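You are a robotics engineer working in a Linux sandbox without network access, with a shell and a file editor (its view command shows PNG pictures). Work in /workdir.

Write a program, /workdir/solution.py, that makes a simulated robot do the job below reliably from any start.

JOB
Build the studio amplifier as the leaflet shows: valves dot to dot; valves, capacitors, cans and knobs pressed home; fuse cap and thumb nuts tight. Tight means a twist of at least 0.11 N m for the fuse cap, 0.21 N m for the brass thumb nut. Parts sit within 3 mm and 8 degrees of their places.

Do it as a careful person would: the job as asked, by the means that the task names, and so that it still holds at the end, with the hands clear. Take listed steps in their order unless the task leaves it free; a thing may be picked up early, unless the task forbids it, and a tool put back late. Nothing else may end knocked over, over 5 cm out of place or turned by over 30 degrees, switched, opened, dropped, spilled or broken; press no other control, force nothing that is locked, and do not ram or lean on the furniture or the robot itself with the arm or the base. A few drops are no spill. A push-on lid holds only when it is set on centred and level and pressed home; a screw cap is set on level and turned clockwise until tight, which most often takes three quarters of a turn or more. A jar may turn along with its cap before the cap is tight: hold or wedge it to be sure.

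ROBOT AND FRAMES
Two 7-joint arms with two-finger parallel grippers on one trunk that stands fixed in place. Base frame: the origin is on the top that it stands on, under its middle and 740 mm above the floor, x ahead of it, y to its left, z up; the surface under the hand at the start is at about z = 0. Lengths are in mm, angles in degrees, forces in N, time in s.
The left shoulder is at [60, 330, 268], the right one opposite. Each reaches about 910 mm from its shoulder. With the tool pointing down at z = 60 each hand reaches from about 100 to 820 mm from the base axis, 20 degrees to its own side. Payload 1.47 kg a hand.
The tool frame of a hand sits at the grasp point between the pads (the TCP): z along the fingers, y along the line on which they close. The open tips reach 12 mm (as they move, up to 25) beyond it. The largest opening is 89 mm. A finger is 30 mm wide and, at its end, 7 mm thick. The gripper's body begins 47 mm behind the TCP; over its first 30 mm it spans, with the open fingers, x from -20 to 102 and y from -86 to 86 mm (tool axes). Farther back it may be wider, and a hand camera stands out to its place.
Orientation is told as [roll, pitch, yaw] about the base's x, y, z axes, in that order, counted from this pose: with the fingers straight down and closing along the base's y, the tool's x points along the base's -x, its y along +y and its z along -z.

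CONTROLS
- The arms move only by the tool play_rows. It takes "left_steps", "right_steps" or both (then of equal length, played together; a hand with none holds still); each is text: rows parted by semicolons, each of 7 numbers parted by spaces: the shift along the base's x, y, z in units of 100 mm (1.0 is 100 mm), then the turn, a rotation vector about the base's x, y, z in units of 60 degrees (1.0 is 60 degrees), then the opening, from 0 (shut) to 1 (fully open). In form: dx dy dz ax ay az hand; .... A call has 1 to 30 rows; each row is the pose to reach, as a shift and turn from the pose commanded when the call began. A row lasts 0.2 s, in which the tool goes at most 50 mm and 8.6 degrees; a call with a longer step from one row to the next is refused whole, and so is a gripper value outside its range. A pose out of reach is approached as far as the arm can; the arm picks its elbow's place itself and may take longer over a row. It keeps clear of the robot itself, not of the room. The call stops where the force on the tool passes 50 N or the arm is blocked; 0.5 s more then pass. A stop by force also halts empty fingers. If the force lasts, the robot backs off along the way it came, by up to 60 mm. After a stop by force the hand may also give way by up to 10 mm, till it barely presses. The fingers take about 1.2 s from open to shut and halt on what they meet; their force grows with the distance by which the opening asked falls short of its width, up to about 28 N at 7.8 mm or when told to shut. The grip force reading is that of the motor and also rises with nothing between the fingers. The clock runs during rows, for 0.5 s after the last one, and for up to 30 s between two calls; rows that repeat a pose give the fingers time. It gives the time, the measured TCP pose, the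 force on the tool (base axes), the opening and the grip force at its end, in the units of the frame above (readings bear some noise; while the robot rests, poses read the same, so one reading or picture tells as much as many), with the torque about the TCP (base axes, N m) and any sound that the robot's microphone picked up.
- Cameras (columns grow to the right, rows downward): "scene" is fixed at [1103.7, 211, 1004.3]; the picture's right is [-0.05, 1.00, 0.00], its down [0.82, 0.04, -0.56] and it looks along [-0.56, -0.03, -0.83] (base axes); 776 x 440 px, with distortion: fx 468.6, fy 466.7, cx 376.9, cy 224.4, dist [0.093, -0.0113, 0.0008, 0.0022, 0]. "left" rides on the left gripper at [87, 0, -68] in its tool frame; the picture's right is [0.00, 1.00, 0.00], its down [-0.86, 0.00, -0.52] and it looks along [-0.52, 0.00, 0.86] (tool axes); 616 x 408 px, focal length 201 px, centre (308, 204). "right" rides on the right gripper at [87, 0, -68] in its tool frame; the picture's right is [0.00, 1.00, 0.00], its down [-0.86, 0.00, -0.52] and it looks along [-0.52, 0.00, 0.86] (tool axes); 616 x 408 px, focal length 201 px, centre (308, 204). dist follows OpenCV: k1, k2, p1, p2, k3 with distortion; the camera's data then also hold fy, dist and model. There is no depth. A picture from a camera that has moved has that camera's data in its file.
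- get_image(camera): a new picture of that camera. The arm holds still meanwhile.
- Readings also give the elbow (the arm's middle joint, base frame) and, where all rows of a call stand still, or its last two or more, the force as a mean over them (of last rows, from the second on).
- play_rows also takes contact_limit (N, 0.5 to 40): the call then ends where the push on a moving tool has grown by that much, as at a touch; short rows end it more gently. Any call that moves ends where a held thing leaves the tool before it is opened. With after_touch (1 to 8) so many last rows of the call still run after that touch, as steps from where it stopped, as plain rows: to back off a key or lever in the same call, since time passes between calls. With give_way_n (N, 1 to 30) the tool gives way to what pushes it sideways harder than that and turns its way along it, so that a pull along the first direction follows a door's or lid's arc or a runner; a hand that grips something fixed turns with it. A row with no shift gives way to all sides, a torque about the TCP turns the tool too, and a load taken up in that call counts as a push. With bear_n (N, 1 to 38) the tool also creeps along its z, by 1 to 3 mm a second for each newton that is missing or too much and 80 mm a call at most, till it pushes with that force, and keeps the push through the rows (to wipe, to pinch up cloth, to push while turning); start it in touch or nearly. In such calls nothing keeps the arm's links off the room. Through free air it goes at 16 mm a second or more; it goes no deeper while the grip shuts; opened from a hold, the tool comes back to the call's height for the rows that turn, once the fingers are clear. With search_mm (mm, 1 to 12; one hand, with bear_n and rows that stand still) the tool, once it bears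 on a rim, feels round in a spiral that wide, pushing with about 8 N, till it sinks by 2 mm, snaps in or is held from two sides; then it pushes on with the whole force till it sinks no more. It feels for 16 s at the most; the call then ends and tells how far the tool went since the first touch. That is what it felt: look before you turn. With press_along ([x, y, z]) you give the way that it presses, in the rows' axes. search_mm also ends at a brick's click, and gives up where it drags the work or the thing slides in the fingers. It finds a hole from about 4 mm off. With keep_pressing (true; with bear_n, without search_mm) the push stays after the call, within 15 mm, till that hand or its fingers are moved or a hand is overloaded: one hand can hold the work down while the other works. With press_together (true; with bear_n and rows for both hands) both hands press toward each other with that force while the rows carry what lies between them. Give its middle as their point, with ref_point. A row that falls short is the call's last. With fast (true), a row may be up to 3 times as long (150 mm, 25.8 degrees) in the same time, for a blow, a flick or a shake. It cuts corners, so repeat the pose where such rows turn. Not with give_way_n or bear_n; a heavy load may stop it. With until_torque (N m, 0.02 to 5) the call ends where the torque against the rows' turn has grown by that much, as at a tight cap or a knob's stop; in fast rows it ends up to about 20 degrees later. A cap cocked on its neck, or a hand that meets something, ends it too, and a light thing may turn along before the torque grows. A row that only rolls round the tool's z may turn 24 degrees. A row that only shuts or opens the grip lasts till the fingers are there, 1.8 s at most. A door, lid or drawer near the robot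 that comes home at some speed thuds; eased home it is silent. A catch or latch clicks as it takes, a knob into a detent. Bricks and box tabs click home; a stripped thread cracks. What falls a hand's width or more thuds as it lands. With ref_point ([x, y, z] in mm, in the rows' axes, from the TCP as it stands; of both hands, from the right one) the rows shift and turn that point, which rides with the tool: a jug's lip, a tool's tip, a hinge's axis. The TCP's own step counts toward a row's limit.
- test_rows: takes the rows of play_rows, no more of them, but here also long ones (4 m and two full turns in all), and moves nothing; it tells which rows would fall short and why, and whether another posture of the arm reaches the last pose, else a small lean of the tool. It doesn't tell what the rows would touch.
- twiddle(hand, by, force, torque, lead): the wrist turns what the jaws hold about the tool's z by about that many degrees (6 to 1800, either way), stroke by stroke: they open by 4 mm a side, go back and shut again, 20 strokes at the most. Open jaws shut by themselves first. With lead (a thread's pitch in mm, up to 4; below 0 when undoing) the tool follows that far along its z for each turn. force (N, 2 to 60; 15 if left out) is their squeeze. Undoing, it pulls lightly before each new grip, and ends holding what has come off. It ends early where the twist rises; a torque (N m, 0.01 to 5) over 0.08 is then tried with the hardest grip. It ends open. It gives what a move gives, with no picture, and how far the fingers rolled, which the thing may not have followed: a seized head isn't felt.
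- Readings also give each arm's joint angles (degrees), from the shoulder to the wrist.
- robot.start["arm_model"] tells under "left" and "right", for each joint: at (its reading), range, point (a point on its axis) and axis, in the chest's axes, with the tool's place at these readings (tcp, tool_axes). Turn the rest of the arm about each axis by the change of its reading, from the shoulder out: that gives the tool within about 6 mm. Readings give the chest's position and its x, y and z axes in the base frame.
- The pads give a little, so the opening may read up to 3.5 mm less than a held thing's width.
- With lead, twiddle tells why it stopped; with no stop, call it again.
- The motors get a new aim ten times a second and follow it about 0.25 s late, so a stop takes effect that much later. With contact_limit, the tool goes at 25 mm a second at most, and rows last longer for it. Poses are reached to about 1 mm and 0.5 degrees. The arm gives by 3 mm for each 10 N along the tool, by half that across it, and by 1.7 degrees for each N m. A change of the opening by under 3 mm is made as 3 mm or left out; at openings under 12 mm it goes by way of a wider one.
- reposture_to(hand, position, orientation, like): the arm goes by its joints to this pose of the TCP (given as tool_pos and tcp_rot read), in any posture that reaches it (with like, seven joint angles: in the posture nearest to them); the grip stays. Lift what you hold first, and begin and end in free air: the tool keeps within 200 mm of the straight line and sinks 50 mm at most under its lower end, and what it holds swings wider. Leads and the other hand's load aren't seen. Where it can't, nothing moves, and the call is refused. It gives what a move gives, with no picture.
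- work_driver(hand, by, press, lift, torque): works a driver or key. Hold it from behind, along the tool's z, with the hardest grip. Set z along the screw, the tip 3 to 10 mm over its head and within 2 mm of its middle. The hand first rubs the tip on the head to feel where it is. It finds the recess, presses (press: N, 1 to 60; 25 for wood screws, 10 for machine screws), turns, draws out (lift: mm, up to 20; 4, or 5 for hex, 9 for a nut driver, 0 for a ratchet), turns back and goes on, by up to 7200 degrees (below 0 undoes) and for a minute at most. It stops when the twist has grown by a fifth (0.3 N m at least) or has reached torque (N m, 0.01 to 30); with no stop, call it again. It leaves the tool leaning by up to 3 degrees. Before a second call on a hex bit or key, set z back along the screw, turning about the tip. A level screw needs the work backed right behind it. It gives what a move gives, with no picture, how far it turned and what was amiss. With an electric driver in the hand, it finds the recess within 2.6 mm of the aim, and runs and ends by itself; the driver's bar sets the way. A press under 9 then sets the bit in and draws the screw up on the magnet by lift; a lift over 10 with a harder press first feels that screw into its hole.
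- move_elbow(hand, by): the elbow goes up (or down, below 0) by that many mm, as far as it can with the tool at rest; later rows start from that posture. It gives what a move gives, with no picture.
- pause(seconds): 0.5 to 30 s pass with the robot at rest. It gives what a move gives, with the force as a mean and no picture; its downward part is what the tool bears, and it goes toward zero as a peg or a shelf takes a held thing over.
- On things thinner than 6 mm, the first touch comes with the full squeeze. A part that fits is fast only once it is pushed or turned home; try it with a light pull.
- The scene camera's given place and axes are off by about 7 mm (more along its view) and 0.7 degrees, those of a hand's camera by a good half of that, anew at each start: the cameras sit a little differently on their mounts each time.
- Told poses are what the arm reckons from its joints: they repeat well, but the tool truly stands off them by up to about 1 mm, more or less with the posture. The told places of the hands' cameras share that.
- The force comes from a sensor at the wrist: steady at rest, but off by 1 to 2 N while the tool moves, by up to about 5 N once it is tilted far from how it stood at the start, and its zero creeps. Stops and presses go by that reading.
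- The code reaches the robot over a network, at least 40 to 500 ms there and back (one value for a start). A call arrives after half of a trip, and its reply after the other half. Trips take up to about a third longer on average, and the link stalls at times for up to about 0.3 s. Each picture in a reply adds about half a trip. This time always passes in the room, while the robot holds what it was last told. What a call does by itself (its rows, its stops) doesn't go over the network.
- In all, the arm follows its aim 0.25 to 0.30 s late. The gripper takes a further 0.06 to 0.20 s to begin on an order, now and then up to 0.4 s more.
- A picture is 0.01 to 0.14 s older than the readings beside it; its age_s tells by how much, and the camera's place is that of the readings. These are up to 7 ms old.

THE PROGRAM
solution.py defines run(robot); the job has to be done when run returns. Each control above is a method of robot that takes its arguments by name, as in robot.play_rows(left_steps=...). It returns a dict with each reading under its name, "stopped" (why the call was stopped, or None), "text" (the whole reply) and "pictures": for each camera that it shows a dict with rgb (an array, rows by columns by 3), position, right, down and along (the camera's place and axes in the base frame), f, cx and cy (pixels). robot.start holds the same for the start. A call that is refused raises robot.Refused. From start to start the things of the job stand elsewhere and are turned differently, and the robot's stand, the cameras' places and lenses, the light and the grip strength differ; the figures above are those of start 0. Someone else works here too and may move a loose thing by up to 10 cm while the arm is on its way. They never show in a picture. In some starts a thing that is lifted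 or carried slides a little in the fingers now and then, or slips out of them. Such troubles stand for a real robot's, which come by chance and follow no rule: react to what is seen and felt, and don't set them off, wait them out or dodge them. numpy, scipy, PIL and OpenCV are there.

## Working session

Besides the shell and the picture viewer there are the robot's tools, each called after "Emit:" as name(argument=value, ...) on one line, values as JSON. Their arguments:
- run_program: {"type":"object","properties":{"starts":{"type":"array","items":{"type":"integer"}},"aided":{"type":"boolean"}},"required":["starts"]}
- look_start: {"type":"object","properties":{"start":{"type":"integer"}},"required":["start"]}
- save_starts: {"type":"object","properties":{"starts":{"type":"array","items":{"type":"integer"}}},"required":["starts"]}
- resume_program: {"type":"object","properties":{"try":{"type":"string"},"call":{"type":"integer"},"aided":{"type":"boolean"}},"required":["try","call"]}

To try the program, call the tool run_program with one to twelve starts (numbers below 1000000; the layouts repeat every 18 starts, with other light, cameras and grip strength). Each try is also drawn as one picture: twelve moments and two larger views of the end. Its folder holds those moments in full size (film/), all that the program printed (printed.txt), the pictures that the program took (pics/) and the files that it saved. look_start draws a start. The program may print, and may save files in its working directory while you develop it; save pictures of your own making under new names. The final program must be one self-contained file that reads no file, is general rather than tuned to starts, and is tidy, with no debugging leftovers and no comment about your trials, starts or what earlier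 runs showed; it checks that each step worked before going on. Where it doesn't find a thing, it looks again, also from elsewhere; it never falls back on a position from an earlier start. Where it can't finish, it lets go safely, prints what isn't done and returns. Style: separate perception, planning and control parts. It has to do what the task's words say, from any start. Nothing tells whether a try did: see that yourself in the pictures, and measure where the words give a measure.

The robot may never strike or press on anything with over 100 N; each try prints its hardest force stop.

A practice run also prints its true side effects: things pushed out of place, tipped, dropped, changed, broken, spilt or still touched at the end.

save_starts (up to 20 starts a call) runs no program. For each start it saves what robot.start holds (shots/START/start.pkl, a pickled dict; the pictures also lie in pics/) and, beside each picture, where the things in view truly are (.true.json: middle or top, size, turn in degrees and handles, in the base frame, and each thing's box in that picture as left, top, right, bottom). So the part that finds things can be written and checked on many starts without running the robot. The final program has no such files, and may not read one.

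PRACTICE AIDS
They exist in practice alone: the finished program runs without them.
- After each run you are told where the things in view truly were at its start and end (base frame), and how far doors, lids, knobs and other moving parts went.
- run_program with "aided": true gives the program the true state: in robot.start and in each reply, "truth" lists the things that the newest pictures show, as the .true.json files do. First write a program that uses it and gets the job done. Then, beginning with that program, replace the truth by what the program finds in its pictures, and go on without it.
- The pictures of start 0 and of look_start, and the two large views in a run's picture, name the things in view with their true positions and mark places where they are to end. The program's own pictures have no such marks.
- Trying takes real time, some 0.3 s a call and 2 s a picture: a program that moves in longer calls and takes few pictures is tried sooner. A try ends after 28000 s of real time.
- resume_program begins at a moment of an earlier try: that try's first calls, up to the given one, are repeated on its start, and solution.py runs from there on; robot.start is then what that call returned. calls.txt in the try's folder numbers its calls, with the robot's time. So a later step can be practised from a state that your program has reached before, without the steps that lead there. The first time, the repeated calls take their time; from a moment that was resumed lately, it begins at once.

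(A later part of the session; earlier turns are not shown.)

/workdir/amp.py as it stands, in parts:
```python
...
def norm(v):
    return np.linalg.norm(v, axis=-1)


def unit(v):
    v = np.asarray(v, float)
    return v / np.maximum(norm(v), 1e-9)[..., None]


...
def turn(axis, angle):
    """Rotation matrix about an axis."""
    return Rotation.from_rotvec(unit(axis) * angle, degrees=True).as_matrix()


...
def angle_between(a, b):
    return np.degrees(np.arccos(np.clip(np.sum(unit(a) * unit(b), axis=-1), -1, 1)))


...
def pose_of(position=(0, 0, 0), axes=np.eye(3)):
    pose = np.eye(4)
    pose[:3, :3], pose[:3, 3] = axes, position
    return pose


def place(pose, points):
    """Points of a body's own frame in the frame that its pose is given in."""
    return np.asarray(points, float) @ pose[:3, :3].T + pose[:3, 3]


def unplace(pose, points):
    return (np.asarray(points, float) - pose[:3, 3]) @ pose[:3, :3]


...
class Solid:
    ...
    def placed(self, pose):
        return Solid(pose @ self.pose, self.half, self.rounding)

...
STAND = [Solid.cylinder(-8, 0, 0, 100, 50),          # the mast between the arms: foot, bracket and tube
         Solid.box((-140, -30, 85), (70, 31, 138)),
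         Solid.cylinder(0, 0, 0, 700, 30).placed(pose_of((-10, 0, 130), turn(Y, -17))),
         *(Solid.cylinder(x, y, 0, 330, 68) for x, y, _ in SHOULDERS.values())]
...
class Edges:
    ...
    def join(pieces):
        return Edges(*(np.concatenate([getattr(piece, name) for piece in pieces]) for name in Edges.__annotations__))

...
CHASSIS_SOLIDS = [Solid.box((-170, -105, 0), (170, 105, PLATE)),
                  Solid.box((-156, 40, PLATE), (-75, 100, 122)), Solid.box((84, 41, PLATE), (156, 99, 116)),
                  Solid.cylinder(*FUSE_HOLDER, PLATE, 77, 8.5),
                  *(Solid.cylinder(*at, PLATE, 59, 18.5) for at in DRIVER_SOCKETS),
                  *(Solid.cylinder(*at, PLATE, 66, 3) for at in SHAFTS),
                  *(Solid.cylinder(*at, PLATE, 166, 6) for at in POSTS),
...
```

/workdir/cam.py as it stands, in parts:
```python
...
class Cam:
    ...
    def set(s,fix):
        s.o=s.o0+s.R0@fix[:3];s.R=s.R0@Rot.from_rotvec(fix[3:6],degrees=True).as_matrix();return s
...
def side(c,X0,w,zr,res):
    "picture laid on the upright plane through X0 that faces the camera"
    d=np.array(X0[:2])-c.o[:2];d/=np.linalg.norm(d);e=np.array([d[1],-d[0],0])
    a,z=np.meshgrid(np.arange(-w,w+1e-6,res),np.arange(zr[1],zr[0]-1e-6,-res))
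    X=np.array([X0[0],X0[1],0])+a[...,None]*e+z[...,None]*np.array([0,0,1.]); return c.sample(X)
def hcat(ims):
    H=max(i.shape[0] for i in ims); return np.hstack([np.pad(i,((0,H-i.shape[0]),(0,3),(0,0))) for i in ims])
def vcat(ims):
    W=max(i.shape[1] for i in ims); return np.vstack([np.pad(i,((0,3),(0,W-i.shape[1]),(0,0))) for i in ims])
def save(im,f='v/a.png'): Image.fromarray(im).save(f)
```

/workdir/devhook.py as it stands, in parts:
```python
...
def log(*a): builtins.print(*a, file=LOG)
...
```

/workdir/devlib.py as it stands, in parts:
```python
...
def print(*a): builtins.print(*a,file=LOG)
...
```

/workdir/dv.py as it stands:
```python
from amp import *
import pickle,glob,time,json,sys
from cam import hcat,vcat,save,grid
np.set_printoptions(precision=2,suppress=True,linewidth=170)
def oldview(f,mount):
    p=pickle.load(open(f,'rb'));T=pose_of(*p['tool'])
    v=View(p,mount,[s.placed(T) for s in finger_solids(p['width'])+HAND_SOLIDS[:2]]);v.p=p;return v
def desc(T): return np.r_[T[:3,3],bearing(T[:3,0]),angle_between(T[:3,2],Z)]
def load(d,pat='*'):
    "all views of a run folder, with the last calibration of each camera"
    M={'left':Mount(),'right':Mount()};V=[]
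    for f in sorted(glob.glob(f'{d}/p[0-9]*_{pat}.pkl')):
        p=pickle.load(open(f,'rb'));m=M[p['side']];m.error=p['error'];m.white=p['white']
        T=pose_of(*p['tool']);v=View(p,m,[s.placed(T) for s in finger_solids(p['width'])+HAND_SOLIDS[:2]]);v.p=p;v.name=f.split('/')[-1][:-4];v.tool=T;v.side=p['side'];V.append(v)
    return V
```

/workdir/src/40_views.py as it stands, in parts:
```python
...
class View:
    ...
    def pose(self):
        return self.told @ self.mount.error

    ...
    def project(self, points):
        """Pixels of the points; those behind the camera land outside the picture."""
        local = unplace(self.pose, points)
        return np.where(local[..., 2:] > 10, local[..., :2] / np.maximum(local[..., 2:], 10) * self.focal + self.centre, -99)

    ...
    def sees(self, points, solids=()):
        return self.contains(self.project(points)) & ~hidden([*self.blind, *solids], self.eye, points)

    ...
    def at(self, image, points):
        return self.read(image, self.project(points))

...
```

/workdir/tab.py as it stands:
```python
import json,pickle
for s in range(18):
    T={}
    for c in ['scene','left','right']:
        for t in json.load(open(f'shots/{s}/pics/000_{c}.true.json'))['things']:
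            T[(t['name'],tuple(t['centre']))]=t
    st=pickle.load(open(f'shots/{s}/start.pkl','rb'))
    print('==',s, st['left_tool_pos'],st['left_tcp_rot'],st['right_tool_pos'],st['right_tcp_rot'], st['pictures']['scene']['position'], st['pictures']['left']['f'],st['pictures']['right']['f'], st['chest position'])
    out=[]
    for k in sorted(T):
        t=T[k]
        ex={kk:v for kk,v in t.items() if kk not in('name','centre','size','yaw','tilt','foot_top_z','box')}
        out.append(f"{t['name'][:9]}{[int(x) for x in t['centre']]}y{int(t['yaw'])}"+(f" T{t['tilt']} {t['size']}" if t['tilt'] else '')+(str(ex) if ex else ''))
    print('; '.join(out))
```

```bash
cd /workdir && python tab.py | head -150; python -c "
import pickle
s=pickle.load(open('runs/008_start19/start.pkl','rb'))
for t in s['truth']: print(t)
"
```

```text
== 0 [488.5, 374.6, 291.6] [0.0, 0.0, 0.0] [380.0, -94.9, 339.5] [0.0, 0.0, 0.0] [1103.7  211.  1004.3] 200.9 200.9 [-0.1, -0.2, 268.0]
amplifier[400, 138, 92]y45; can capac[155, -146, 50]y42; can capac[251, -193, 50]y42; cartridge[774, 350, 24]y37; driver va[318, -242, 40]y-63; driver va[366, -188, 40]y150; fluted kn[677, 189, 29]y37; fluted kn[725, 225, 29]y37; fluted kn[772, 261, 29]y37; fuse cap[820, 298, 33]y37; output va[73, -85, 65]y42; output va[222, -85, 65]y42; rectifier[92, 63, 54]y133; shield ca[613, 323, 57]y37; shield ca[693, 383, 57]y37; valve gua[615, 420, 31]y37
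== 1 [383.4, 258.7, 285.7] [0.0, 0.0, -0.1] [388.3, -54.0, 281.9] [0.0, -0.1, 0.0] [1141.   -94.1  878.9] 200.9 200.9 [0.0, 0.0, 268.0]
amplifier[414, 121, 92]y51; can capac[175, -146, 50]y44; can capac[409, -207, 16]y-133 T91 [33.0, 33.0, 85.0]; cartridge[784, 372, 24]y37; driver va[279, -269, 40]y30; driver va[327, -232, 40]y72; fluted kn[686, 211, 29]y37; fluted kn[734, 247, 29]y37; fluted kn[782, 283, 29]y37; fuse cap[830, 319, 33]y37; output va[90, -89, 65]y44; output va[239, -83, 65]y44; rectifier[156, 132, 54]y-87; shield ca[623, 345, 57]y37; shield ca[703, 405, 57]y37; valve gua[624, 442, 31]y37
== 2 [413.5, 289.7, 305.1] [0.0, 0.0, 0.0] [384.5, -73.5, 359.5] [0.1, -0.1, 0.1] [  479.3 -1012.    877.4] 200.9 200.9 [-0.1, -0.0, 268.0]
amplifier[400, 138, 92]y45; can capac[180, -145, 50]y45; can capac[279, -187, 50]y45; cartridge[809, 255, 19]y51; driver va[287, -261, 40]y143; driver va[332, -217, 40]y90; fluted kn[656, 226, 29]y38; fluted kn[703, 263, 29]y38; fluted kn[750, 300, 29]y38; fuse cap[798, 336, 33]y38; output va[95, -88, 65]y45; output va[244, -81, 65]y45; rectifier[130, 77, 54]y-34; shield ca[590, 359, 57]y38; shield ca[669, 420, 57]y38; valve gua[591, 456, 31]y38
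== 3 [353.4, 298.7, 370.9] [0.0, 0.0, 0.0] [382.9, -83.1, 333.8] [0.0, -0.1, 0.0] [1281.8  411.9  717.9] 200.9 200.9 [-0.1, -0.1, 268.0]
amplifier[400, 138, 92]y45; can capac[177, -139, 50]y44; can capac[322, -278, 16]y-134 T91 [33.0, 33.0, 85.0]; cartridge[730, 402, 24]y54; driver va[349, -204, 40]y14; driver va[398, -79, 14]y-52 T92 [29.0, 29.0, 80.0]; fluted kn[683, 219, 29]y54; fluted kn[718, 268, 29]y54; fluted kn[754, 316, 29]y54; fuse cap[789, 365, 33]y54; output va[94, -80, 65]y44; output va[242, -76, 65]y44; rectifier[114, 91, 54]y116; shield ca[583, 329, 57]y54; shield ca[642, 410, 57]y54; valve gua[557, 423, 31]y54
== 4 [445.3, 389.7, 306.9] [0.0, 0.0, 0.0] [382.1, -87.2, 376.6] [0.1, 0.0, -0.2] [1164.     7.7  779.9] 200.9 200.9 [0.0, -0.2, 268.1]
amplifier[400, 138, 92]y45; can capac[166, -159, 50]y45; can capac[370, -178, 16]y134 T90 [33.0, 33.0, 85.0]; cartridge[708, 161, 19]y56; driver va[326, -76, 40]y-146; driver va[443, -92, 14]y-33 T92 [29.0, 29.0, 80.0]; fluted kn[650, 207, 29]y47; fluted kn[691, 251, 29]y47; fluted kn[732, 295, 29]y47; fuse cap[773, 339, 33]y47; output va[81, -103, 65]y45; output va[230, -96, 65]y45; rectifier[90, 69, 18]y47 T90 [36.0, 36.0, 107.0]; shield ca[565, 327, 57]y47; shield ca[633, 401, 57]y47; valve gua[549, 424, 31]y47
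== 5 [336.7, 317.6, 375.4] [0.0, -0.1, -0.1] [462.2, -32.1, 334.2] [0.1, -0.1, -0.1] [1271.1  140.7  718.1] 200.9 200.9 [0.0, 0.1, 267.9]
amplifier[400, 138, 92]y45; can capac[164, -132, 50]y41; can capac[310, -249, 16]y-49 T90 [33.0, 33.0, 85.0]; cartridge[735, 396, 24]y43; driver va[316, -133, 46]y41; driver va[372, -182, 40]y51; fluted kn[655, 225, 29]y43; fluted kn[699, 266, 29]y43; fluted kn[743, 307, 29]y43; fuse cap[787, 348, 33]y43; output va[84, -70, 65]y41; output va[232, -73, 65]y41; rectifier[100, 80, 54]y77; shield ca[578, 352, 57]y43; shield ca[651, 420, 57]y43; valve gua[569, 449, 31]y43
== 6 [276.5, 667.0, 365.1] [-0.1, 0.0, 0.0] [380.1, -92.5, 343.4] [-0.1, 0.0, 0.0] [1192.8  210.2  825.4] 200.9 200.9 [0.1, -0.0, 268.0]
amplifier[400, 138, 92]y45; can capac[172, -133, 50]y45; can capac[271, -175, 50]y45; cartridge[771, 371, 24]y31; driver va[293, -300, 14]y-133 T92 [29.0, 29.0, 80.0]; driver va[334, -223, 40]y-141; fluted kn[656, 222, 29]y31; fluted kn[708, 253, 29]y31; fluted kn[760, 283, 29]y31; fuse cap[811, 314, 33]y31; output va[87, -77, 65]y45; output va[235, -69, 65]y45; rectifier[169, 140, 54]y-173; shield ca[608, 362, 57]y31; shield ca[694, 413, 57]y31; valve gua[621, 459, 31]y31
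== 7 [274.8, 667.1, 330.1] [-0.1, 0.0, -0.1] [386.5, -62.4, 305.5] [0.0, 0.0, 0.0] [1157.4  513.1  794.1] 200.9 200.9 [0.1, -0.0, 268.0]
amplifier[400, 138, 92]y45; can capac[182, -139, 50]y42; can capac[303, -299, 16]y-138 T91 [33.0, 33.0, 85.0]; cartridge[763, 399, 24]y40; driver va[223, -237, 46]y42; driver va[334, -136, 46]y42; fluted kn[675, 233, 29]y40; fluted kn[721, 271, 29]y40; fluted kn[766, 310, 29]y40; fuse cap[812, 349, 33]y40; output va[100, -78, 65]y42; output va[249, -79, 65]y42; rectifier[126, 94, 54]y-35; shield ca[604, 362, 57]y40; shield ca[680, 427, 57]y40; valve gua[600, 460, 31]y40
== 8 [347.5, 304.8, 371.7] [0.0, 0.0, -0.1] [462.0, -26.3, 291.5] [0.0, 0.0, 0.0] [1228.7  269.4  799.4] 200.9 200.9 [0.1, 0.0, 268.1]
amplifier[400, 138, 92]y45; can capac[180, -145, 50]y45; can capac[279, -187, 50]y45; cartridge[809, 273, 19]y89; driver va[226, -240, 46]y45; driver va[308, -251, 40]y23; fluted kn[720, 224, 29]y57; fluted kn[753, 274, 29]y57; fluted kn[786, 324, 29]y57; fuse cap[819, 375, 33]y57; output va[95, -88, 65]y45; output va[244, -81, 65]y45; rectifier[120, 25, 54]y-133; shield ca[615, 328, 57]y57; shield ca[670, 412, 57]y57; valve gua[583, 421, 31]y57
== 9 [278.6, 665.5, 377.0] [-0.1, -0.1, 0.0] [387.3, -59.2, 335.4] [0.0, 0.0, 0.0] [ 548.8 -779.1 1163.4] 200.9 200.9 [-0.2, -0.1, 268.1]
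amplifier[400, 138, 92]y45; can capac[175, -131, 50]y42; can capac[300, -266, 16]y115 T90 [33.0, 33.0, 85.0]; cartridge[779, 384, 24]y44; driver va[347, -202, 40]y-14; driver va[387, -153, 40]y-135; fluted kn[701, 212, 29]y44; fluted kn[744, 254, 29]y44; fluted kn[788, 295, 29]y44; fuse cap[831, 337, 33]y44; output va[93, -71, 65]y42; output va[242, -71, 65]y42; rectifier[151, 104, 54]y70; shield ca[622, 338, 57]y44; shield ca[695, 407, 57]y44; valve gua[613, 435, 31]y44
== 10 [366.5, 283.2, 340.9] [0.0, 0.0, 0.0] [453.4, -93.0, 277.8] [0.0, 0.0, 0.0] [1331.9  175.9  758.1] 200.9 200.9 [-0.1, -0.0, 268.0]
amplifier[400, 138, 92]y45; can capac[168, -153, 50]y47; can capac[268, -11, 37]y-68 T34 [33.0, 33.0, 85.0]; cartridge[755, 369, 24]y33; driver va[330, -231, 40]y142; driver va[358, -190, 40]y49; fluted kn[645, 216, 29]y33; fluted kn[696, 248, 29]y33; fluted kn[747, 280, 29]y33; fuse cap[797, 313, 33]y33; output va[81, -99, 65]y47; output va[230, -88, 65]y47; rectifier[121, 87, 54]y-113; shield ca[593, 354, 57]y33; shield ca[677, 408, 57]y33; valve gua[602, 451, 31]y33
== 11 [319.9, 225.4, 378.7] [0.0, -0.1, 0.0] [541.7, -85.6, 278.0] [0.0, -0.1, -0.1] [1213.8  559.4 1198.2] 200.9 200.9 [0.2, 0.1, 267.7]
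amplifier[400, 138, 92]y45; can capac[180, -145, 50]y45; can capac[279, -187, 50]y45; cartridge[746, 358, 24]y41; driver va[226, -240, 46]y45; driver va[332, -134, 46]y45; fluted kn[659, 190, 29]y41; fluted kn[705, 230, 29]y41; fluted kn[750, 269, 29]y41; fuse cap[795, 308, 33]y41; output va[244, -81, 65]y45; output va[358, -202, 59]y-146; rectifier[123, 81, 54]y-143; shield ca[587, 320, 57]y41; shield ca[663, 385, 57]y41; valve gua[582, 417, 31]y41
== 12 [367.9, 280.9, 328.7] [0.0, 0.1, -0.1] [384.6, -75.1, 373.4] [0.0, 0.0, 0.0] [ 788.9 -858.7 1120.7] 200.9 200.9 [-0.0, -0.1, 268.0]
amplifier[400, 138, 92]y45; can capac[179, -142, 50]y43; can capac[276, -189, 50]y43; cartridge[792, 366, 24]y44; driver va[221, -240, 46]y43; driver va[372, -236, 14]y-132 T93 [29.0, 29.0, 80.0]; fluted kn[715, 194, 29]y44; fluted kn[758, 236, 29]y44; fluted kn[801, 278, 29]y44; fuse cap[844, 320, 33]y44; output va[96, -83, 65]y43; output va[245, -81, 65]y43; rectifier[82, 66, 18]y45 T90 [36.0, 36.0, 107.0]; shield ca[636, 318, 57]y44; shield ca[707, 388, 57]y44; valve gua[625, 415, 31]y44
== 13 [454.5, 338.1, 334.5] [0.0, 0.0, 0.0] [385.3, -68.8, 341.4] [0.0, 0.1, 0.0] [1254.2  135.8 1224. ] 200.9 200.9 [-0.1, 0.1, 268.1]
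amplifier[400, 138, 92]y45; can capac[173, -147, 50]y47; can capac[374, -183, 16]y-53 T90 [33.0, 33.0, 85.0]; cartridge[751, 195, 19]y-171; driver va[222, -241, 46]y47; driver va[267, -282, 40]y171; fluted kn[671, 250, 29]y47; fluted kn[712, 294, 29]y47; fluted kn[753, 338, 29]y47; fuse cap[794, 382, 33]y47; output va[86, -94, 65]y47; output va[234, -81, 65]y47; rectifier[216, 54, 51]y137 T27 [36.0, 36.0, 107.0]; shield ca[585, 371, 57]y47; shield ca[654, 444, 57]y47; valve gua[570, 467, 31]y47
== 14 [446.4, 293.4, 286.6] [0.0, -0.1, 0.0] [386.1, -66.2, 284.8] [0.0, 0.0, -0.1] [1427.8  483.8 1098.3] 200.9 200.9 [0.1, 0.2, 268.0]
amplifier[400, 138, 92]y45; can capac[178, -144, 50]y46; can capac[278, -185, 50]y46; cartridge[741, 419, 24]y58; driver va[317, -235, 40]y16; driver va[372, -188, 40]y47; fluted kn[706, 234, 29]y58; fluted kn[739, 285, 29]y58; fluted kn[771, 335, 29]y58; fuse cap[803, 386, 33]y58; output va[92, -89, 65]y46; output va[241, -80, 65]y46; rectifier[91, 78, 54]y20; shield ca[600, 337, 57]y58; shield ca[653, 421, 57]y58; valve gua[567, 429, 31]y58
== 15 [352.5, 299.6, 330.5] [0.0, 0.1, 0.0] [506.5, -71.1, 353.3] [0.0, 0.0, 0.0] [1600.2  225.1 1004.8] 200.9 200.9 [0.2, 0.1, 267.9]
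amplifier[400, 138, 92]y45; can capac[180, -145, 50]y45; can capac[279, -187, 50]y45; cartridge[761, 356, 24]y34; driver va[226, -240, 46]y45; driver va[332, -134, 46]y45; fluted kn[655, 200, 29]y34; fluted kn[704, 234, 29]y34; fluted kn[754, 267, 29]y34; fuse cap[804, 301, 33]y34; output va[244, -81, 65]y45; output va[339, -215, 59]y152; rectifier[147, 136, 54]y163; shield ca[598, 337, 57]y34; shield ca[681, 393, 57]y34; valve gua[605, 434, 31]y34
== 16 [421.3, 329.2, 277.9] [0.0, 0.0, 0.1] [389.0, -41.6, 319.9] [0.0, 0.0, 0.0] [1278.8  241.4  805.9] 200.9 200.9 [0.1, -0.1, 267.9]
amplifier[433, 139, 92]y-35; can capac[180, -145, 50]y45; can capac[279, -187, 50]y45; cartridge[797, 365, 24]y32; driver va[347, -213, 40]y-61; driver va[420, -80, 14]y-52 T92 [29.0, 29.0, 80.0]; fluted kn[686, 213, 29]y32; fluted kn[737, 245, 29]y32; fluted kn[788, 277, 29]y32; fuse cap[839, 309, 33]y32; output va[95, -88, 65]y45; output va[244, -81, 65]y45; rectifier[140, 91, 54]y-40; shield ca[635, 352, 57]y32; shield ca[719, 405, 57]y32; valve gua[645, 449, 31]y32
== 17 [375.8, 345.8, 332.7] [0.0, 0.0, -0.1] [379.3, -95.3, 375.2] [0.1, 0.2, 0.0] [1230.   374.1  750. ] 200.9 200.9 [-0.0, 0.2, 268.0]
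amplifier[400, 138, 92]y45; can capac[182, -125, 50]y42; can capac[314, -274, 16]y46 T90 [33.0, 33.0, 85.0]; cartridge[780, 380, 24]y34; driver va[223, -222, 46]y42; driver va[387, -161, 40]y171; fluted kn[674, 224, 29]y34; fluted kn[724, 258, 29]y34; fluted kn[773, 291, 29]y34; fuse cap[823, 325, 33]y34; output va[100, -64, 65]y42; output va[249, -64, 65]y42; rectifier[167, -3, 60]y42; shield ca[618, 361, 57]y34; shield ca[700, 417, 57]y34; valve gua[624, 458, 31]y34
{'name': 'amplifier chassis', 'centre': [414.0, 121.0, 92.0], 'size': [340.0, 210.0, 183.0], 'yaw': 51.0, 'tilt': 0, 'foot_top_z': [0.0, 183.0]}
{'name': 'cartridge fuse', 'centre': [784.0, 372.0, 24.0], 'size': [10.0, 10.0, 38.0], 'yaw': 37.0, 'tilt': 0, 'foot_top_z': [5.0, 43.0]}
{'name': 'valve guard', 'centre': [624.0, 442.0, 31.0], 'size': [232.0, 56.0, 21.0], 'yaw': 37.0, 'tilt': 0, 'foot_top_z': [20.0, 41.0]}
{'name': 'can capacitor', 'centre': [409.0, -207.0, 16.0], 'size': [33.0, 33.0, 85.0], 'yaw': -133.0, 'tilt': 91, 'foot_top_z': [-3.0, 35.0]}
{'name': 'can capacitor', 'centre': [175.0, -146.0, 50.0], 'size': [33.0, 33.0, 85.0], 'yaw': 44.0, 'tilt': 0, 'foot_top_z': [7.0, 92.0]}
{'name': 'driver valve', 'centre': [327.0, -232.0, 40.0], 'size': [29.0, 29.0, 80.0], 'yaw': 72.0, 'tilt': 0, 'foot_top_z': [0.0, 80.0]}
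{'name': 'driver valve', 'centre': [279.0, -269.0, 40.0], 'size': [29.0, 29.0, 80.0], 'yaw': 30.0, 'tilt': 0, 'foot_top_z': [0.0, 80.0]}
{'name': 'rectifier valve', 'centre': [156.0, 132.0, 54.0], 'size': [36.0, 36.0, 107.0], 'yaw': -87.0, 'tilt': 0, 'foot_top_z': [0.0, 107.0]}
{'name': 'output valve', 'centre': [239.0, -83.0, 65.0], 'size': [45.0, 45.0, 117.0], 'yaw': 44.0, 'tilt': 0, 'foot_top_z': [6.0, 123.0]}
{'name': 'output valve', 'centre': [90.0, -89.0, 65.0], 'size': [45.0, 45.0, 117.0], 'yaw': 44.0, 'tilt': 0, 'foot_top_z': [6.0, 123.0]}
{'name': 'fluted knob', 'centre': [686.0, 211.0, 29.0], 'size': [26.0, 26.0, 18.0], 'yaw': 37.0, 'tilt': 0, 'foot_top_z': [20.0, 38.0]}
{'name': 'fluted knob', 'centre': [734.0, 247.0, 29.0], 'size': [26.0, 26.0, 18.0], 'yaw': 37.0, 'tilt': 0, 'foot_top_z': [20.0, 38.0]}
{'name': 'fluted knob', 'centre': [782.0, 283.0, 29.0], 'size': [26.0, 26.0, 18.0], 'yaw': 37.0, 'tilt': 0, 'foot_top_z': [20.0, 38.0]}
{'name': 'shield can', 'centre': [623.0, 345.0, 57.0], 'size': [44.0, 42.0, 74.0], 'yaw': 37.0, 'tilt': 0, 'foot_top_z': [20.0, 94.0]}
{'name': 'shield can', 'centre': [703.0, 405.0, 57.0], 'size': [44.0, 42.0, 74.0], 'yaw': 37.0, 'tilt': 0, 'foot_top_z': [20.0, 94.0]}
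{'name': 'fuse cap', 'centre': [830.0, 319.0, 33.0], 'size': [26.0, 25.0, 26.0], 'yaw': 37.0, 'tilt': 0, 'foot_top_z': [20.0, 46.0]}
```

```bash
cd /workdir && cat > t.py <<'E'
from dv import *
V=load('runs/008_start22')
print([v.name for v in V])
S=[v for v in V if 'survey' in v.name and v.side=='right']
save(vcat([hcat([v.rgb for v in S[:3]]),hcat([v.rgb for v in S[3:]]+[V[1].rgb])]))
s=pickle.load(open('runs/008_start22/start.pkl','rb'))
save(cv2.resize(s['pictures']['scene']['rgb'],None,fx=2,fy=2,interpolation=cv2.INTER_CUBIC),'v/b.png')
E
python t.py
```

```text
['p001_l_start', 'p002_r_start', 'p003_r_cal', 'p004_r_cal', 'p005_r_cal', 'p006_r_cal', 'p007_r_cal', 'p008_r_survey', 'p009_r_survey', 'p010_r_survey', 'p011_r_survey', 'p012_r_survey', 'p013_r_cancapacitor', 'p014_r_cancapacitor', 'p015_r_cancapacitor', 'p016_r_cancapacitor', 'p017_r_drivervalve', 'p018_r_drivervalve', 'p019_r_drivervalve', 'p020_r_drivervalve', 'p021_r_rectifiervalve', 'p022_r_rectifiervalve', 'p023_r_outputvalve', 'p024_r_outputvalve', 'p025_r_outputvalve', 'p026_r_outputvalve', 'p027_l_cal', 'p028_l_cal', 'p029_l_cal', 'p030_l_cal', 'p031_l_cal', 'p032_l_survey', 'p033_l_survey', 'p034_l_survey', 'p035_l_survey', 'p036_l_survey', 'p037_l_cartridgefuse', 'p038_l_cartridgefuse', 'p039_l_valveguard', 'p040_l_valveguard', 'p041_l_flutedknob', 'p042_l_flutedknob', 'p043_l_shieldcan', 'p044_l_shieldcan', 'p045_l_fusecap', 'p046_l_fusecap']
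```

View /workdir/v/a.png

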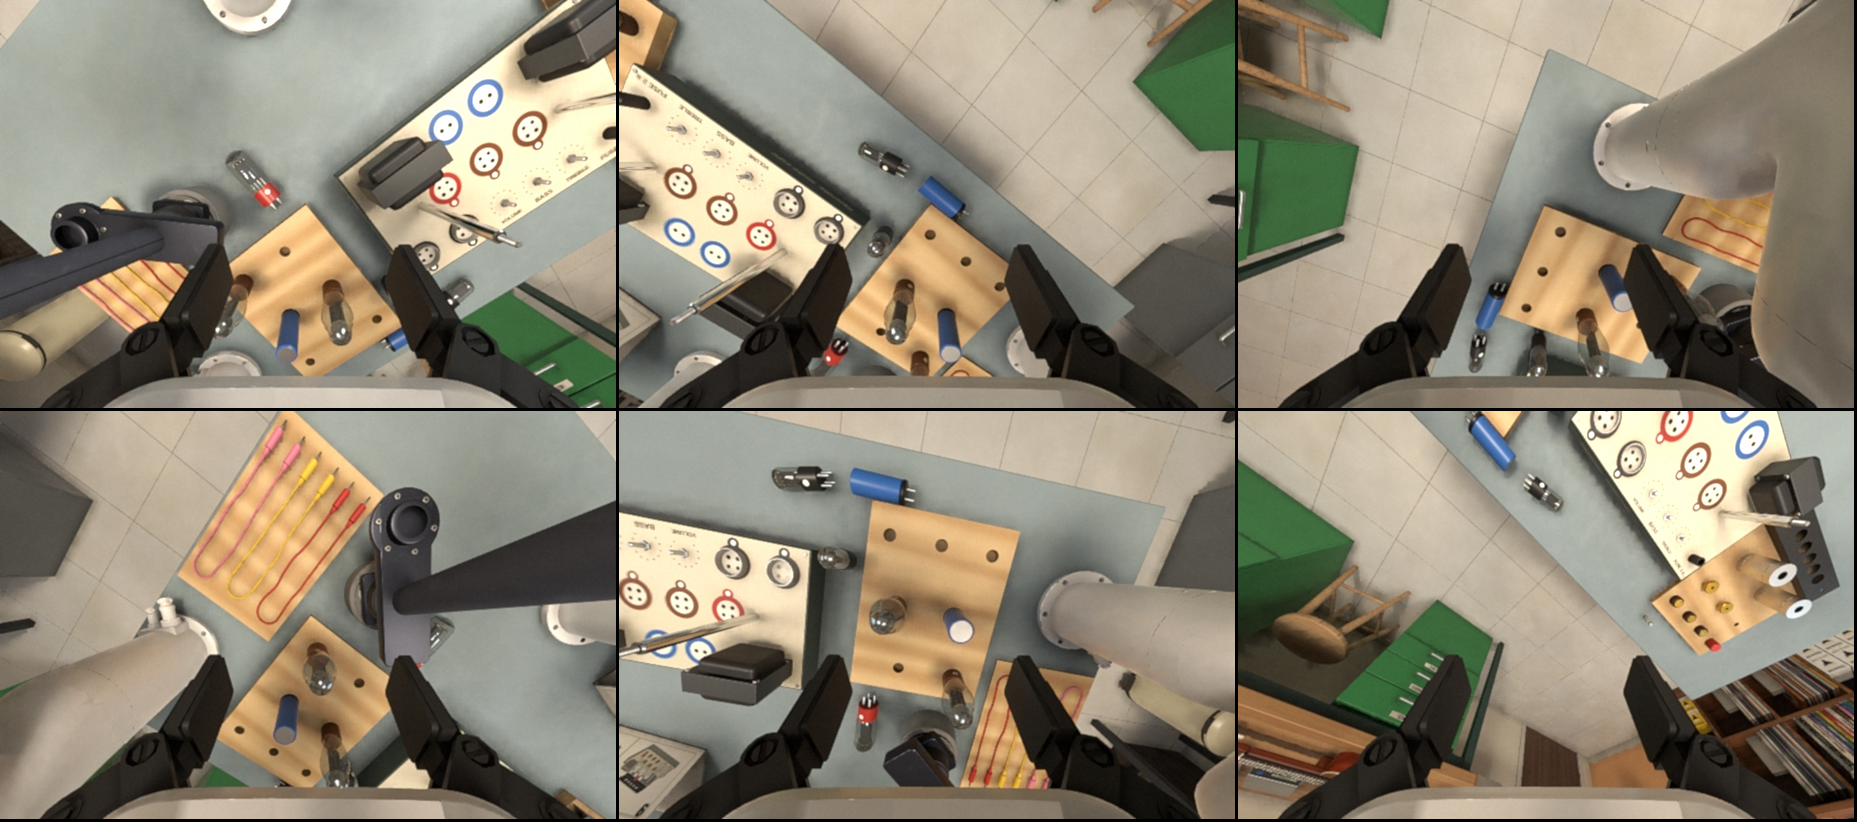

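View /workdir/v/b.png

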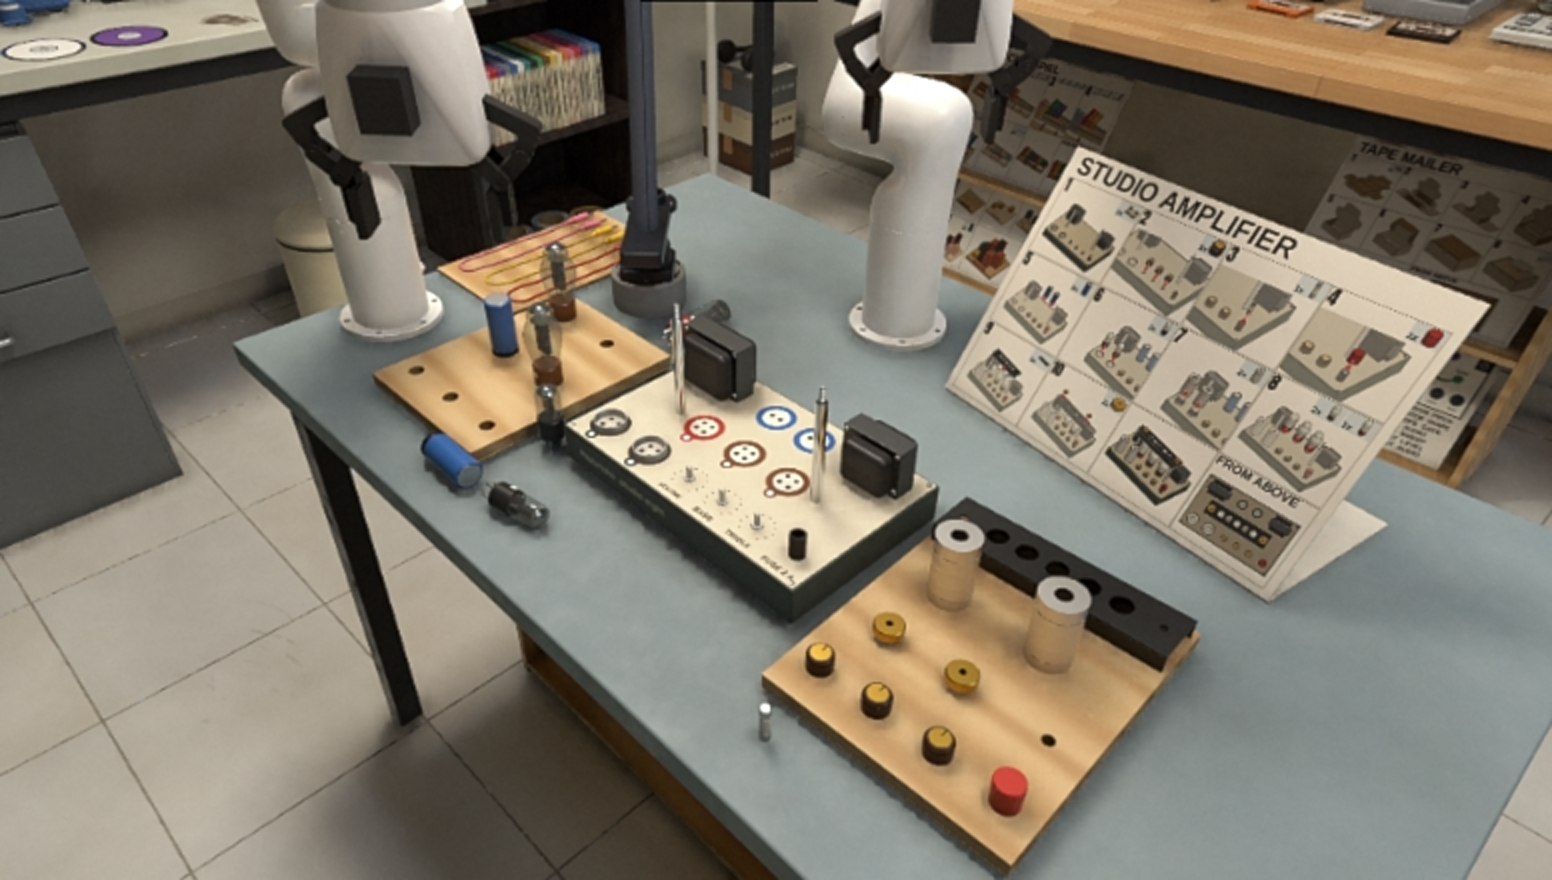

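```bash
cd /workdir && cat >> dv.py <<'E'
def truth_of(v): return v.p['truth'] or []
def crop(v,P,half_mm,size=220):
    c=v.project(np.array(P,float));d=unplace(v.pose,P)[2];h=half_mm*v.focal/d;s=size/(2*h)
    M=np.array([[s,0,size/2-s*c[0]],[0,s,size/2-s*c[1]]])
    return cv2.warpAffine(v.rgb,M,(size,size),flags=cv2.INTER_CUBIC),M
def dots(im,M,px,col=(0,255,0)):
    for p in px@M[:,:2].T+M[:,2]:
        x,y=int(round(p[0])),int(round(p[1]))
        if 0<=x<im.shape[1]-1 and 0<=y<im.shape[0]-1: im[y:y+2,x:x+2]=col
    return im
def target_of(v):
    "truth thing that a close-up was aimed at"
    tag=v.name.split('_')[2];c=[t for t in truth_of(v) if t['name'].replace(' ','')==tag]
    if not c: return None
    return min(c,key=lambda t:min(angle_between(np.array(t['centre'])-v.eye,v.pose[:3,2])*2,norm((np.array(t['centre'])-v.tool[:3,3])[:2])))
RUNS=sorted(glob.glob('/workdir/runs/008_*'))
E
cat > t.py <<'E'
from dv import *
rows={}
for d in RUNS[:8]:
    V=load(d);seen=set()
    for v in V:
        tag=v.name.split('_')[2]
        if tag in('start','cal','survey','valveguard') or tag in seen: continue
        t=target_of(v)
        if t is None: continue
        seen.add(tag);rows.setdefault(tag,[]).append(crop(v,t['centre'],max(t['size'])*0.55+8,200)[0])
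save(vcat([hcat(r) for r in rows.values()]))
E
python t.py
```

```text
(no output)
```

View /workdir/v/a.png

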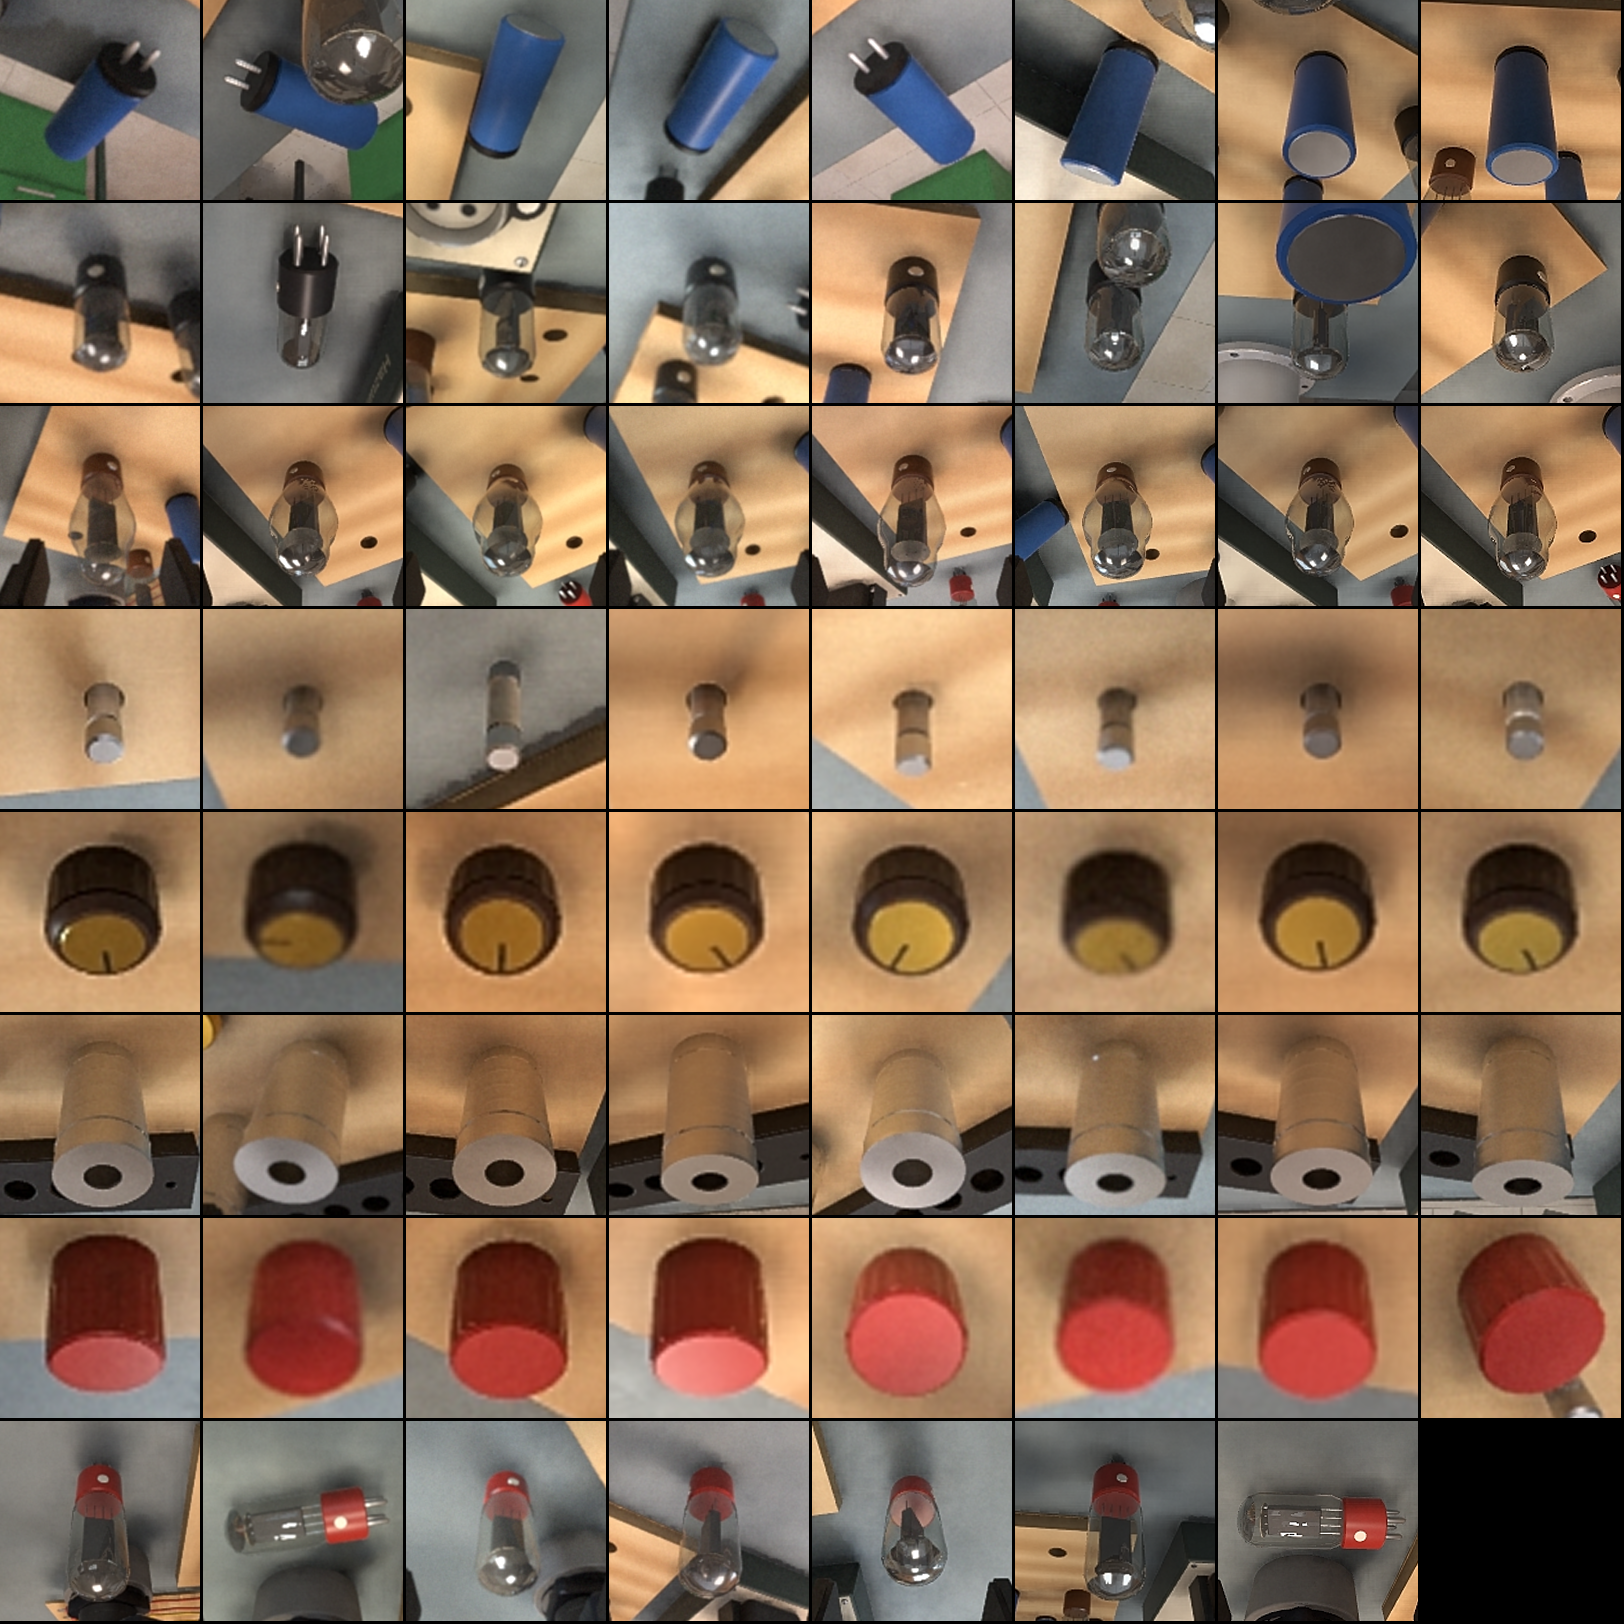

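```bash
cd /workdir && cat > t.py <<'E'
from dv import *
import matplotlib; 
E
python t.py 2>&1 | tail -1; cat > t.py <<'E'
from dv import *
S={}
spec={'can capacitor':[('blue',35),('blue',60)],'driver valve':[('black',22),('anode',52),('dome',72)],'rectifier valve':[('red',24),('anode',62),('dome',98)],'output valve':[('brown',22),('anode',68),('dome',108)],'fluted knob':[('knobtop',18)],'fuse cap':[('cap',20)],'shield can':[('canhole',74)],'cartridge fuse':[('fuse',36)]}
for d in RUNS:
    V=load(d);tr=pickle.load(open(d+'/start.pkl','rb'))['truth']
    ch=[t for t in tr if 'chassis' in t['name']][0];C=pose_of((*ch['centre'][:2],0),turn(Z,ch['yaw']))
    sol=STAND+[s.placed(C) for s in CHASSIS_SOLIDS];wl=[]
    for v in V:
        if not('survey' in v.name or 'cal' in v.name): continue
        sp=place(C,[(x,y,50) for x in range(-40,130,10) for y in(-38,34)]);ok=v.sees(sp,sol[:3]+sol[6:])
        if ok.sum()>5: wl.append(v.side[0]+str(int(np.median(v.at(v.rgb,sp[ok])[:,1]))))
        def add(k,P):
            P=np.array(P,float)
            if v.sees(P[None],sol)[0] and norm(P-v.eye)<480: S.setdefault(k,[]).append(v.at(v.rgb,P[None])[0]/v.mount.white)
        for t in tr:
            if t['tilt']>3: continue
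            for k,h in spec.get(t['name'],[]):
                P=np.array([*t['centre'][:2],t['foot_top_z'][0]+h])
                if h<40 and k in('black','red','brown'): P=P+13*unit((v.eye-P)*(1,1,0))@turn(Z,35)
                add(k,P)
            if t['name']=='fuse cap':
                T=pose_of(t['centre'],turn(Z,t['yaw']))
                add('nut',place(T,(-160+8,70,3)));add('nut',place(T,(-80-8,70,3)))
                for q in((-30,35),(-90,35),(-150,35),(-40,100)): add('wood',place(T,(*q,-13)))
        for q in((0,-150),(60,-200),(-100,180),(0,200),(100,-130)): add('bench',place(C,(*q,0)))
        add('chassis side',place(C,(0,-107,25)))
    print(d[-2:],' '.join(wl),V[5].mount.white,V[-1].mount.white)
for k,s in S.items():
    s=np.array(s)+0.01;f=np.c_[s.max(1),np.log(s[:,0]/s[:,1]),np.log(s[:,2]/s[:,1])];p=np.percentile(f,[5,25,50,75,95],axis=0)
    print(f'{k:12s}{len(s):4d} max',p[:,0],' r/g',p[:,1],' b/g',p[:,2])
E
python t.py
```

```text
ModuleNotFoundError: No module named 'matplotlib'
19 r208 r232 r199 r209 r221 r208 r199 r235 l216 l221 l227 l228 l224 l215 l226 l243 [238. 209. 179.] [238. 223. 197.]
21 r216 r224 r229 r196 r203 r225 r214 r205 l198 l214 l190 l201 l201 l182 l205 l209 [243. 213. 183.] [217. 199. 176.]
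22 r237 r235 r242 r229 r231 r254 r243 r240 l199 l210 l223 l214 l197 l188 l210 l201 l188 l202 [254. 236. 196.] [244.5 209.  169. ]
23 r236 r249 r253 r242 r241 r231 r251 r253 r253 l227 l214 l223 l228 l213 l208 l191 l220 [254. 244. 217.] [250. 219. 185.]
25 r253 r254 r246 r242 r245 r238 r255 r249 l253 l255 l244 l253 l255 l226 l231 l242 [254. 247. 224.] [254. 254. 233.]
28 r239 r236 r232 r206 r241 r232 r254 r252 l238 l247 l244 l237 l241 l218 l225 l251 [252. 234. 205.] [254. 242. 214.]
29 r205 r208 r206 r186 r198 r214 r216 r215 l206 l232 l230 l223 l214 l242 l213 l222 [222. 202. 176.] [248. 218. 187.]
30 r213 r222 r213 r198 r219 r216 r205 r189 l220 l226 l224 l217 l218 l199 l223 l226 [243.  212.5 177.5] [239.  220.5 193. ]
31 r173 r181 r191 r191 r177 r188 r171 r205 l235 l223 l234 l253 l214 l241 l230 l253 [200. 182. 159.] [251. 230. 197.]
33 r222 r212 r238 r205 r213 r220 r218 r229 l221 l221 l212 l243 l230 l204 l246 l225 [231.5 215.  190.5] [247. 224. 192.]
34 r228 r253 r250 r227 r248 r242 r223 r254 l224 l210 l209 l210 l196 l203 l192 l237 [254. 237. 197.] [226. 209. 176.]
35 r253 r229 r252 r241 r214 r236 r254 r250 l252 l254 l254 l254 l246 l221 l240 l228 [251.5 234.  206. ] [255. 253. 219.]
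red           59 max [0.32 0.35 0.41 0.48 0.54]  r/g [0.26 0.73 0.81 0.87 0.95]  b/g [-0.37 -0.01  0.02  0.05  0.08]
anode        373 max [0.22 0.26 0.3  0.35 0.48]  r/g [-0.07 -0.    0.03  0.07  0.14]  b/g [-0.09 -0.02  0.01  0.06  0.12]
dome         359 max [0.48 0.59 0.67 0.78 1.1 ]  r/g [-0.11 -0.07 -0.05 -0.03  0.01]  b/g [0.07 0.09 0.11 0.13 0.15]
knobtop      201 max [0.38 0.5  0.8  1.03 1.31]  r/g [-0.11  0.12  0.22  0.31  0.38]  b/g [-1.01 -0.88 -0.76 -0.56  0.12]
nut          188 max [0.35 0.52 0.81 1.01 1.18]  r/g [-0.08  0.1   0.2   0.3   0.39]  b/g [-1.15 -0.87 -0.72 -0.56 -0.05]
wood         270 max [0.78 0.86 0.92 0.97 1.01]  r/g [0.11 0.14 0.15 0.17 0.22]  b/g [-0.23 -0.2  -0.19 -0.17 -0.12]
bench        633 max [0.67 0.74 0.79 0.82 0.87]  r/g [-0.12 -0.11 -0.1  -0.08 -0.01]  b/g [0.08 0.11 0.12 0.13 0.14]
fuse          51 max [0.6  0.7  0.92 1.14 1.42]  r/g [-0.12 -0.05 -0.02  0.    0.12]  b/g [-0.01  0.08  0.1   0.13  0.15]
canhole      171 max [0.09 0.14 0.17 0.25 0.35]  r/g [-0.06  0.13  0.19  0.24  0.4 ]  b/g [-0.47 -0.31 -0.18 -0.11  0.12]
chassis side  74 max [0.2  0.25 0.35 0.4  0.47]  r/g [-0.16 -0.1  -0.07 -0.04  0.02]  b/g [0.01 0.05 0.08 0.11 0.14]
brown        193 max [0.21 0.26 0.3  0.34 0.51]  r/g [0.13 0.35 0.44 0.49 0.54]  b/g [-0.63 -0.48 -0.43 -0.28 -0.06]
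black        130 max [0.11 0.16 0.19 0.25 0.44]  r/g [-0.13 -0.07  0.08  0.22  0.31]  b/g [-0.38 -0.2  -0.04  0.09  0.15]
blue         193 max [0.34 0.42 0.5  0.61 1.13]  r/g [-0.43 -0.32 -0.26 -0.15 -0.03]  b/g [0.09 0.36 0.47 0.52 0.61]
cap           39 max [0.77 0.87 0.89 0.94 1.  ]  r/g [0.73 0.87 0.94 1.15 1.24]  b/g [-0.09 -0.04  0.    0.04  0.08]
```

```bash
cd /workdir && ls runs/007_start0 runs/006_start0 | tr '\n' ' '; cat > t.py <<'E'
from dv import *
ims=[]
for d in RUNS[:12]:
    V=load(d);tr=pickle.load(open(d+'/start.pkl','rb'))['truth']
    t=[t for t in tr if t['name']=='fuse cap'][0];T=pose_of(t['centre'],turn(Z,t['yaw']))
    c=[]
    for q in((-160,70,-5),(-80,70,-5)):
        P=place(T,q)
        for v in V:
            if v.side=='left' and v.sees(P[None])[0]: c.append((norm(P-v.eye),v,P))
    c.sort(key=lambda x:x[0])
    for _,v,P in c[:2]: ims.append(crop(v,P,24,200)[0])
g=[]
for d in RUNS[:8]:
    for v in load(d,'*valveguard')[:1]: g.append(crop(v,target_of(v)['centre'],130,400)[0])
save(vcat([hcat(ims[i:i+8]) for i in range(0,24,8)]+[hcat(g[:4]),hcat(g[4:])]))
E
python t.py
```

```text
runs/006_start0: calls.txt film film.png log.txt p_can-135done.pkl p_can-135grip.pkl p_can-135held.pkl p_can-135in.pkl p_can-135over.pkl p_can-135pre.pkl p_can-70done.pkl p_can-70grip.pkl p_can-70held.pkl p_can-70in.pkl p_can-70over.pkl p_can-70pre.pkl p_capdone.pkl p_capgrip.pkl p_capheld.pkl p_capin.pkl p_capover.pkl p_cappre.pkl p_fuse capgrip.pkl p_fuse capheld.pkl p_fuse cappre.pkl p_fusedone.pkl p_fusegrip.pkl p_fuseheld.pkl p_fusein.pkl p_fuseover.pkl p_fusepre.pkl p_guarddone.pkl p_guardgrip.pkl p_guardheld.pkl p_guardin.pkl p_guardover.pkl p_guardpre.pkl p_nuts.pkl pics printed.txt solution.py  runs/007_start0: calls.txt film film.png log.txt p_candone.pkl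 p_cangrip.pkl p_canheld.pkl p_canover.pkl p_canpre.pkl p_canside0.pkl p_canside1.pkl p_guarddone.pkl p_guardfar.pkl p_guardfar2.pkl p_guardgrip.pkl p_guardheld.pkl p_guardover.pkl p_guardpre.pkl p_knobdone.pkl p_knobfar.pkl p_knobgrip.pkl p_knobheld.pkl p_knobover.pkl p_knobpre.pkl p_knobside0.pkl p_knobside1.pkl p_nutdone.pkl p_nutgrip.pkl p_nutheld.pkl p_nutover.pkl p_nutpre.pkl p_nutside0.pkl p_nutside1.pkl pics printed.txt solution.py 
```

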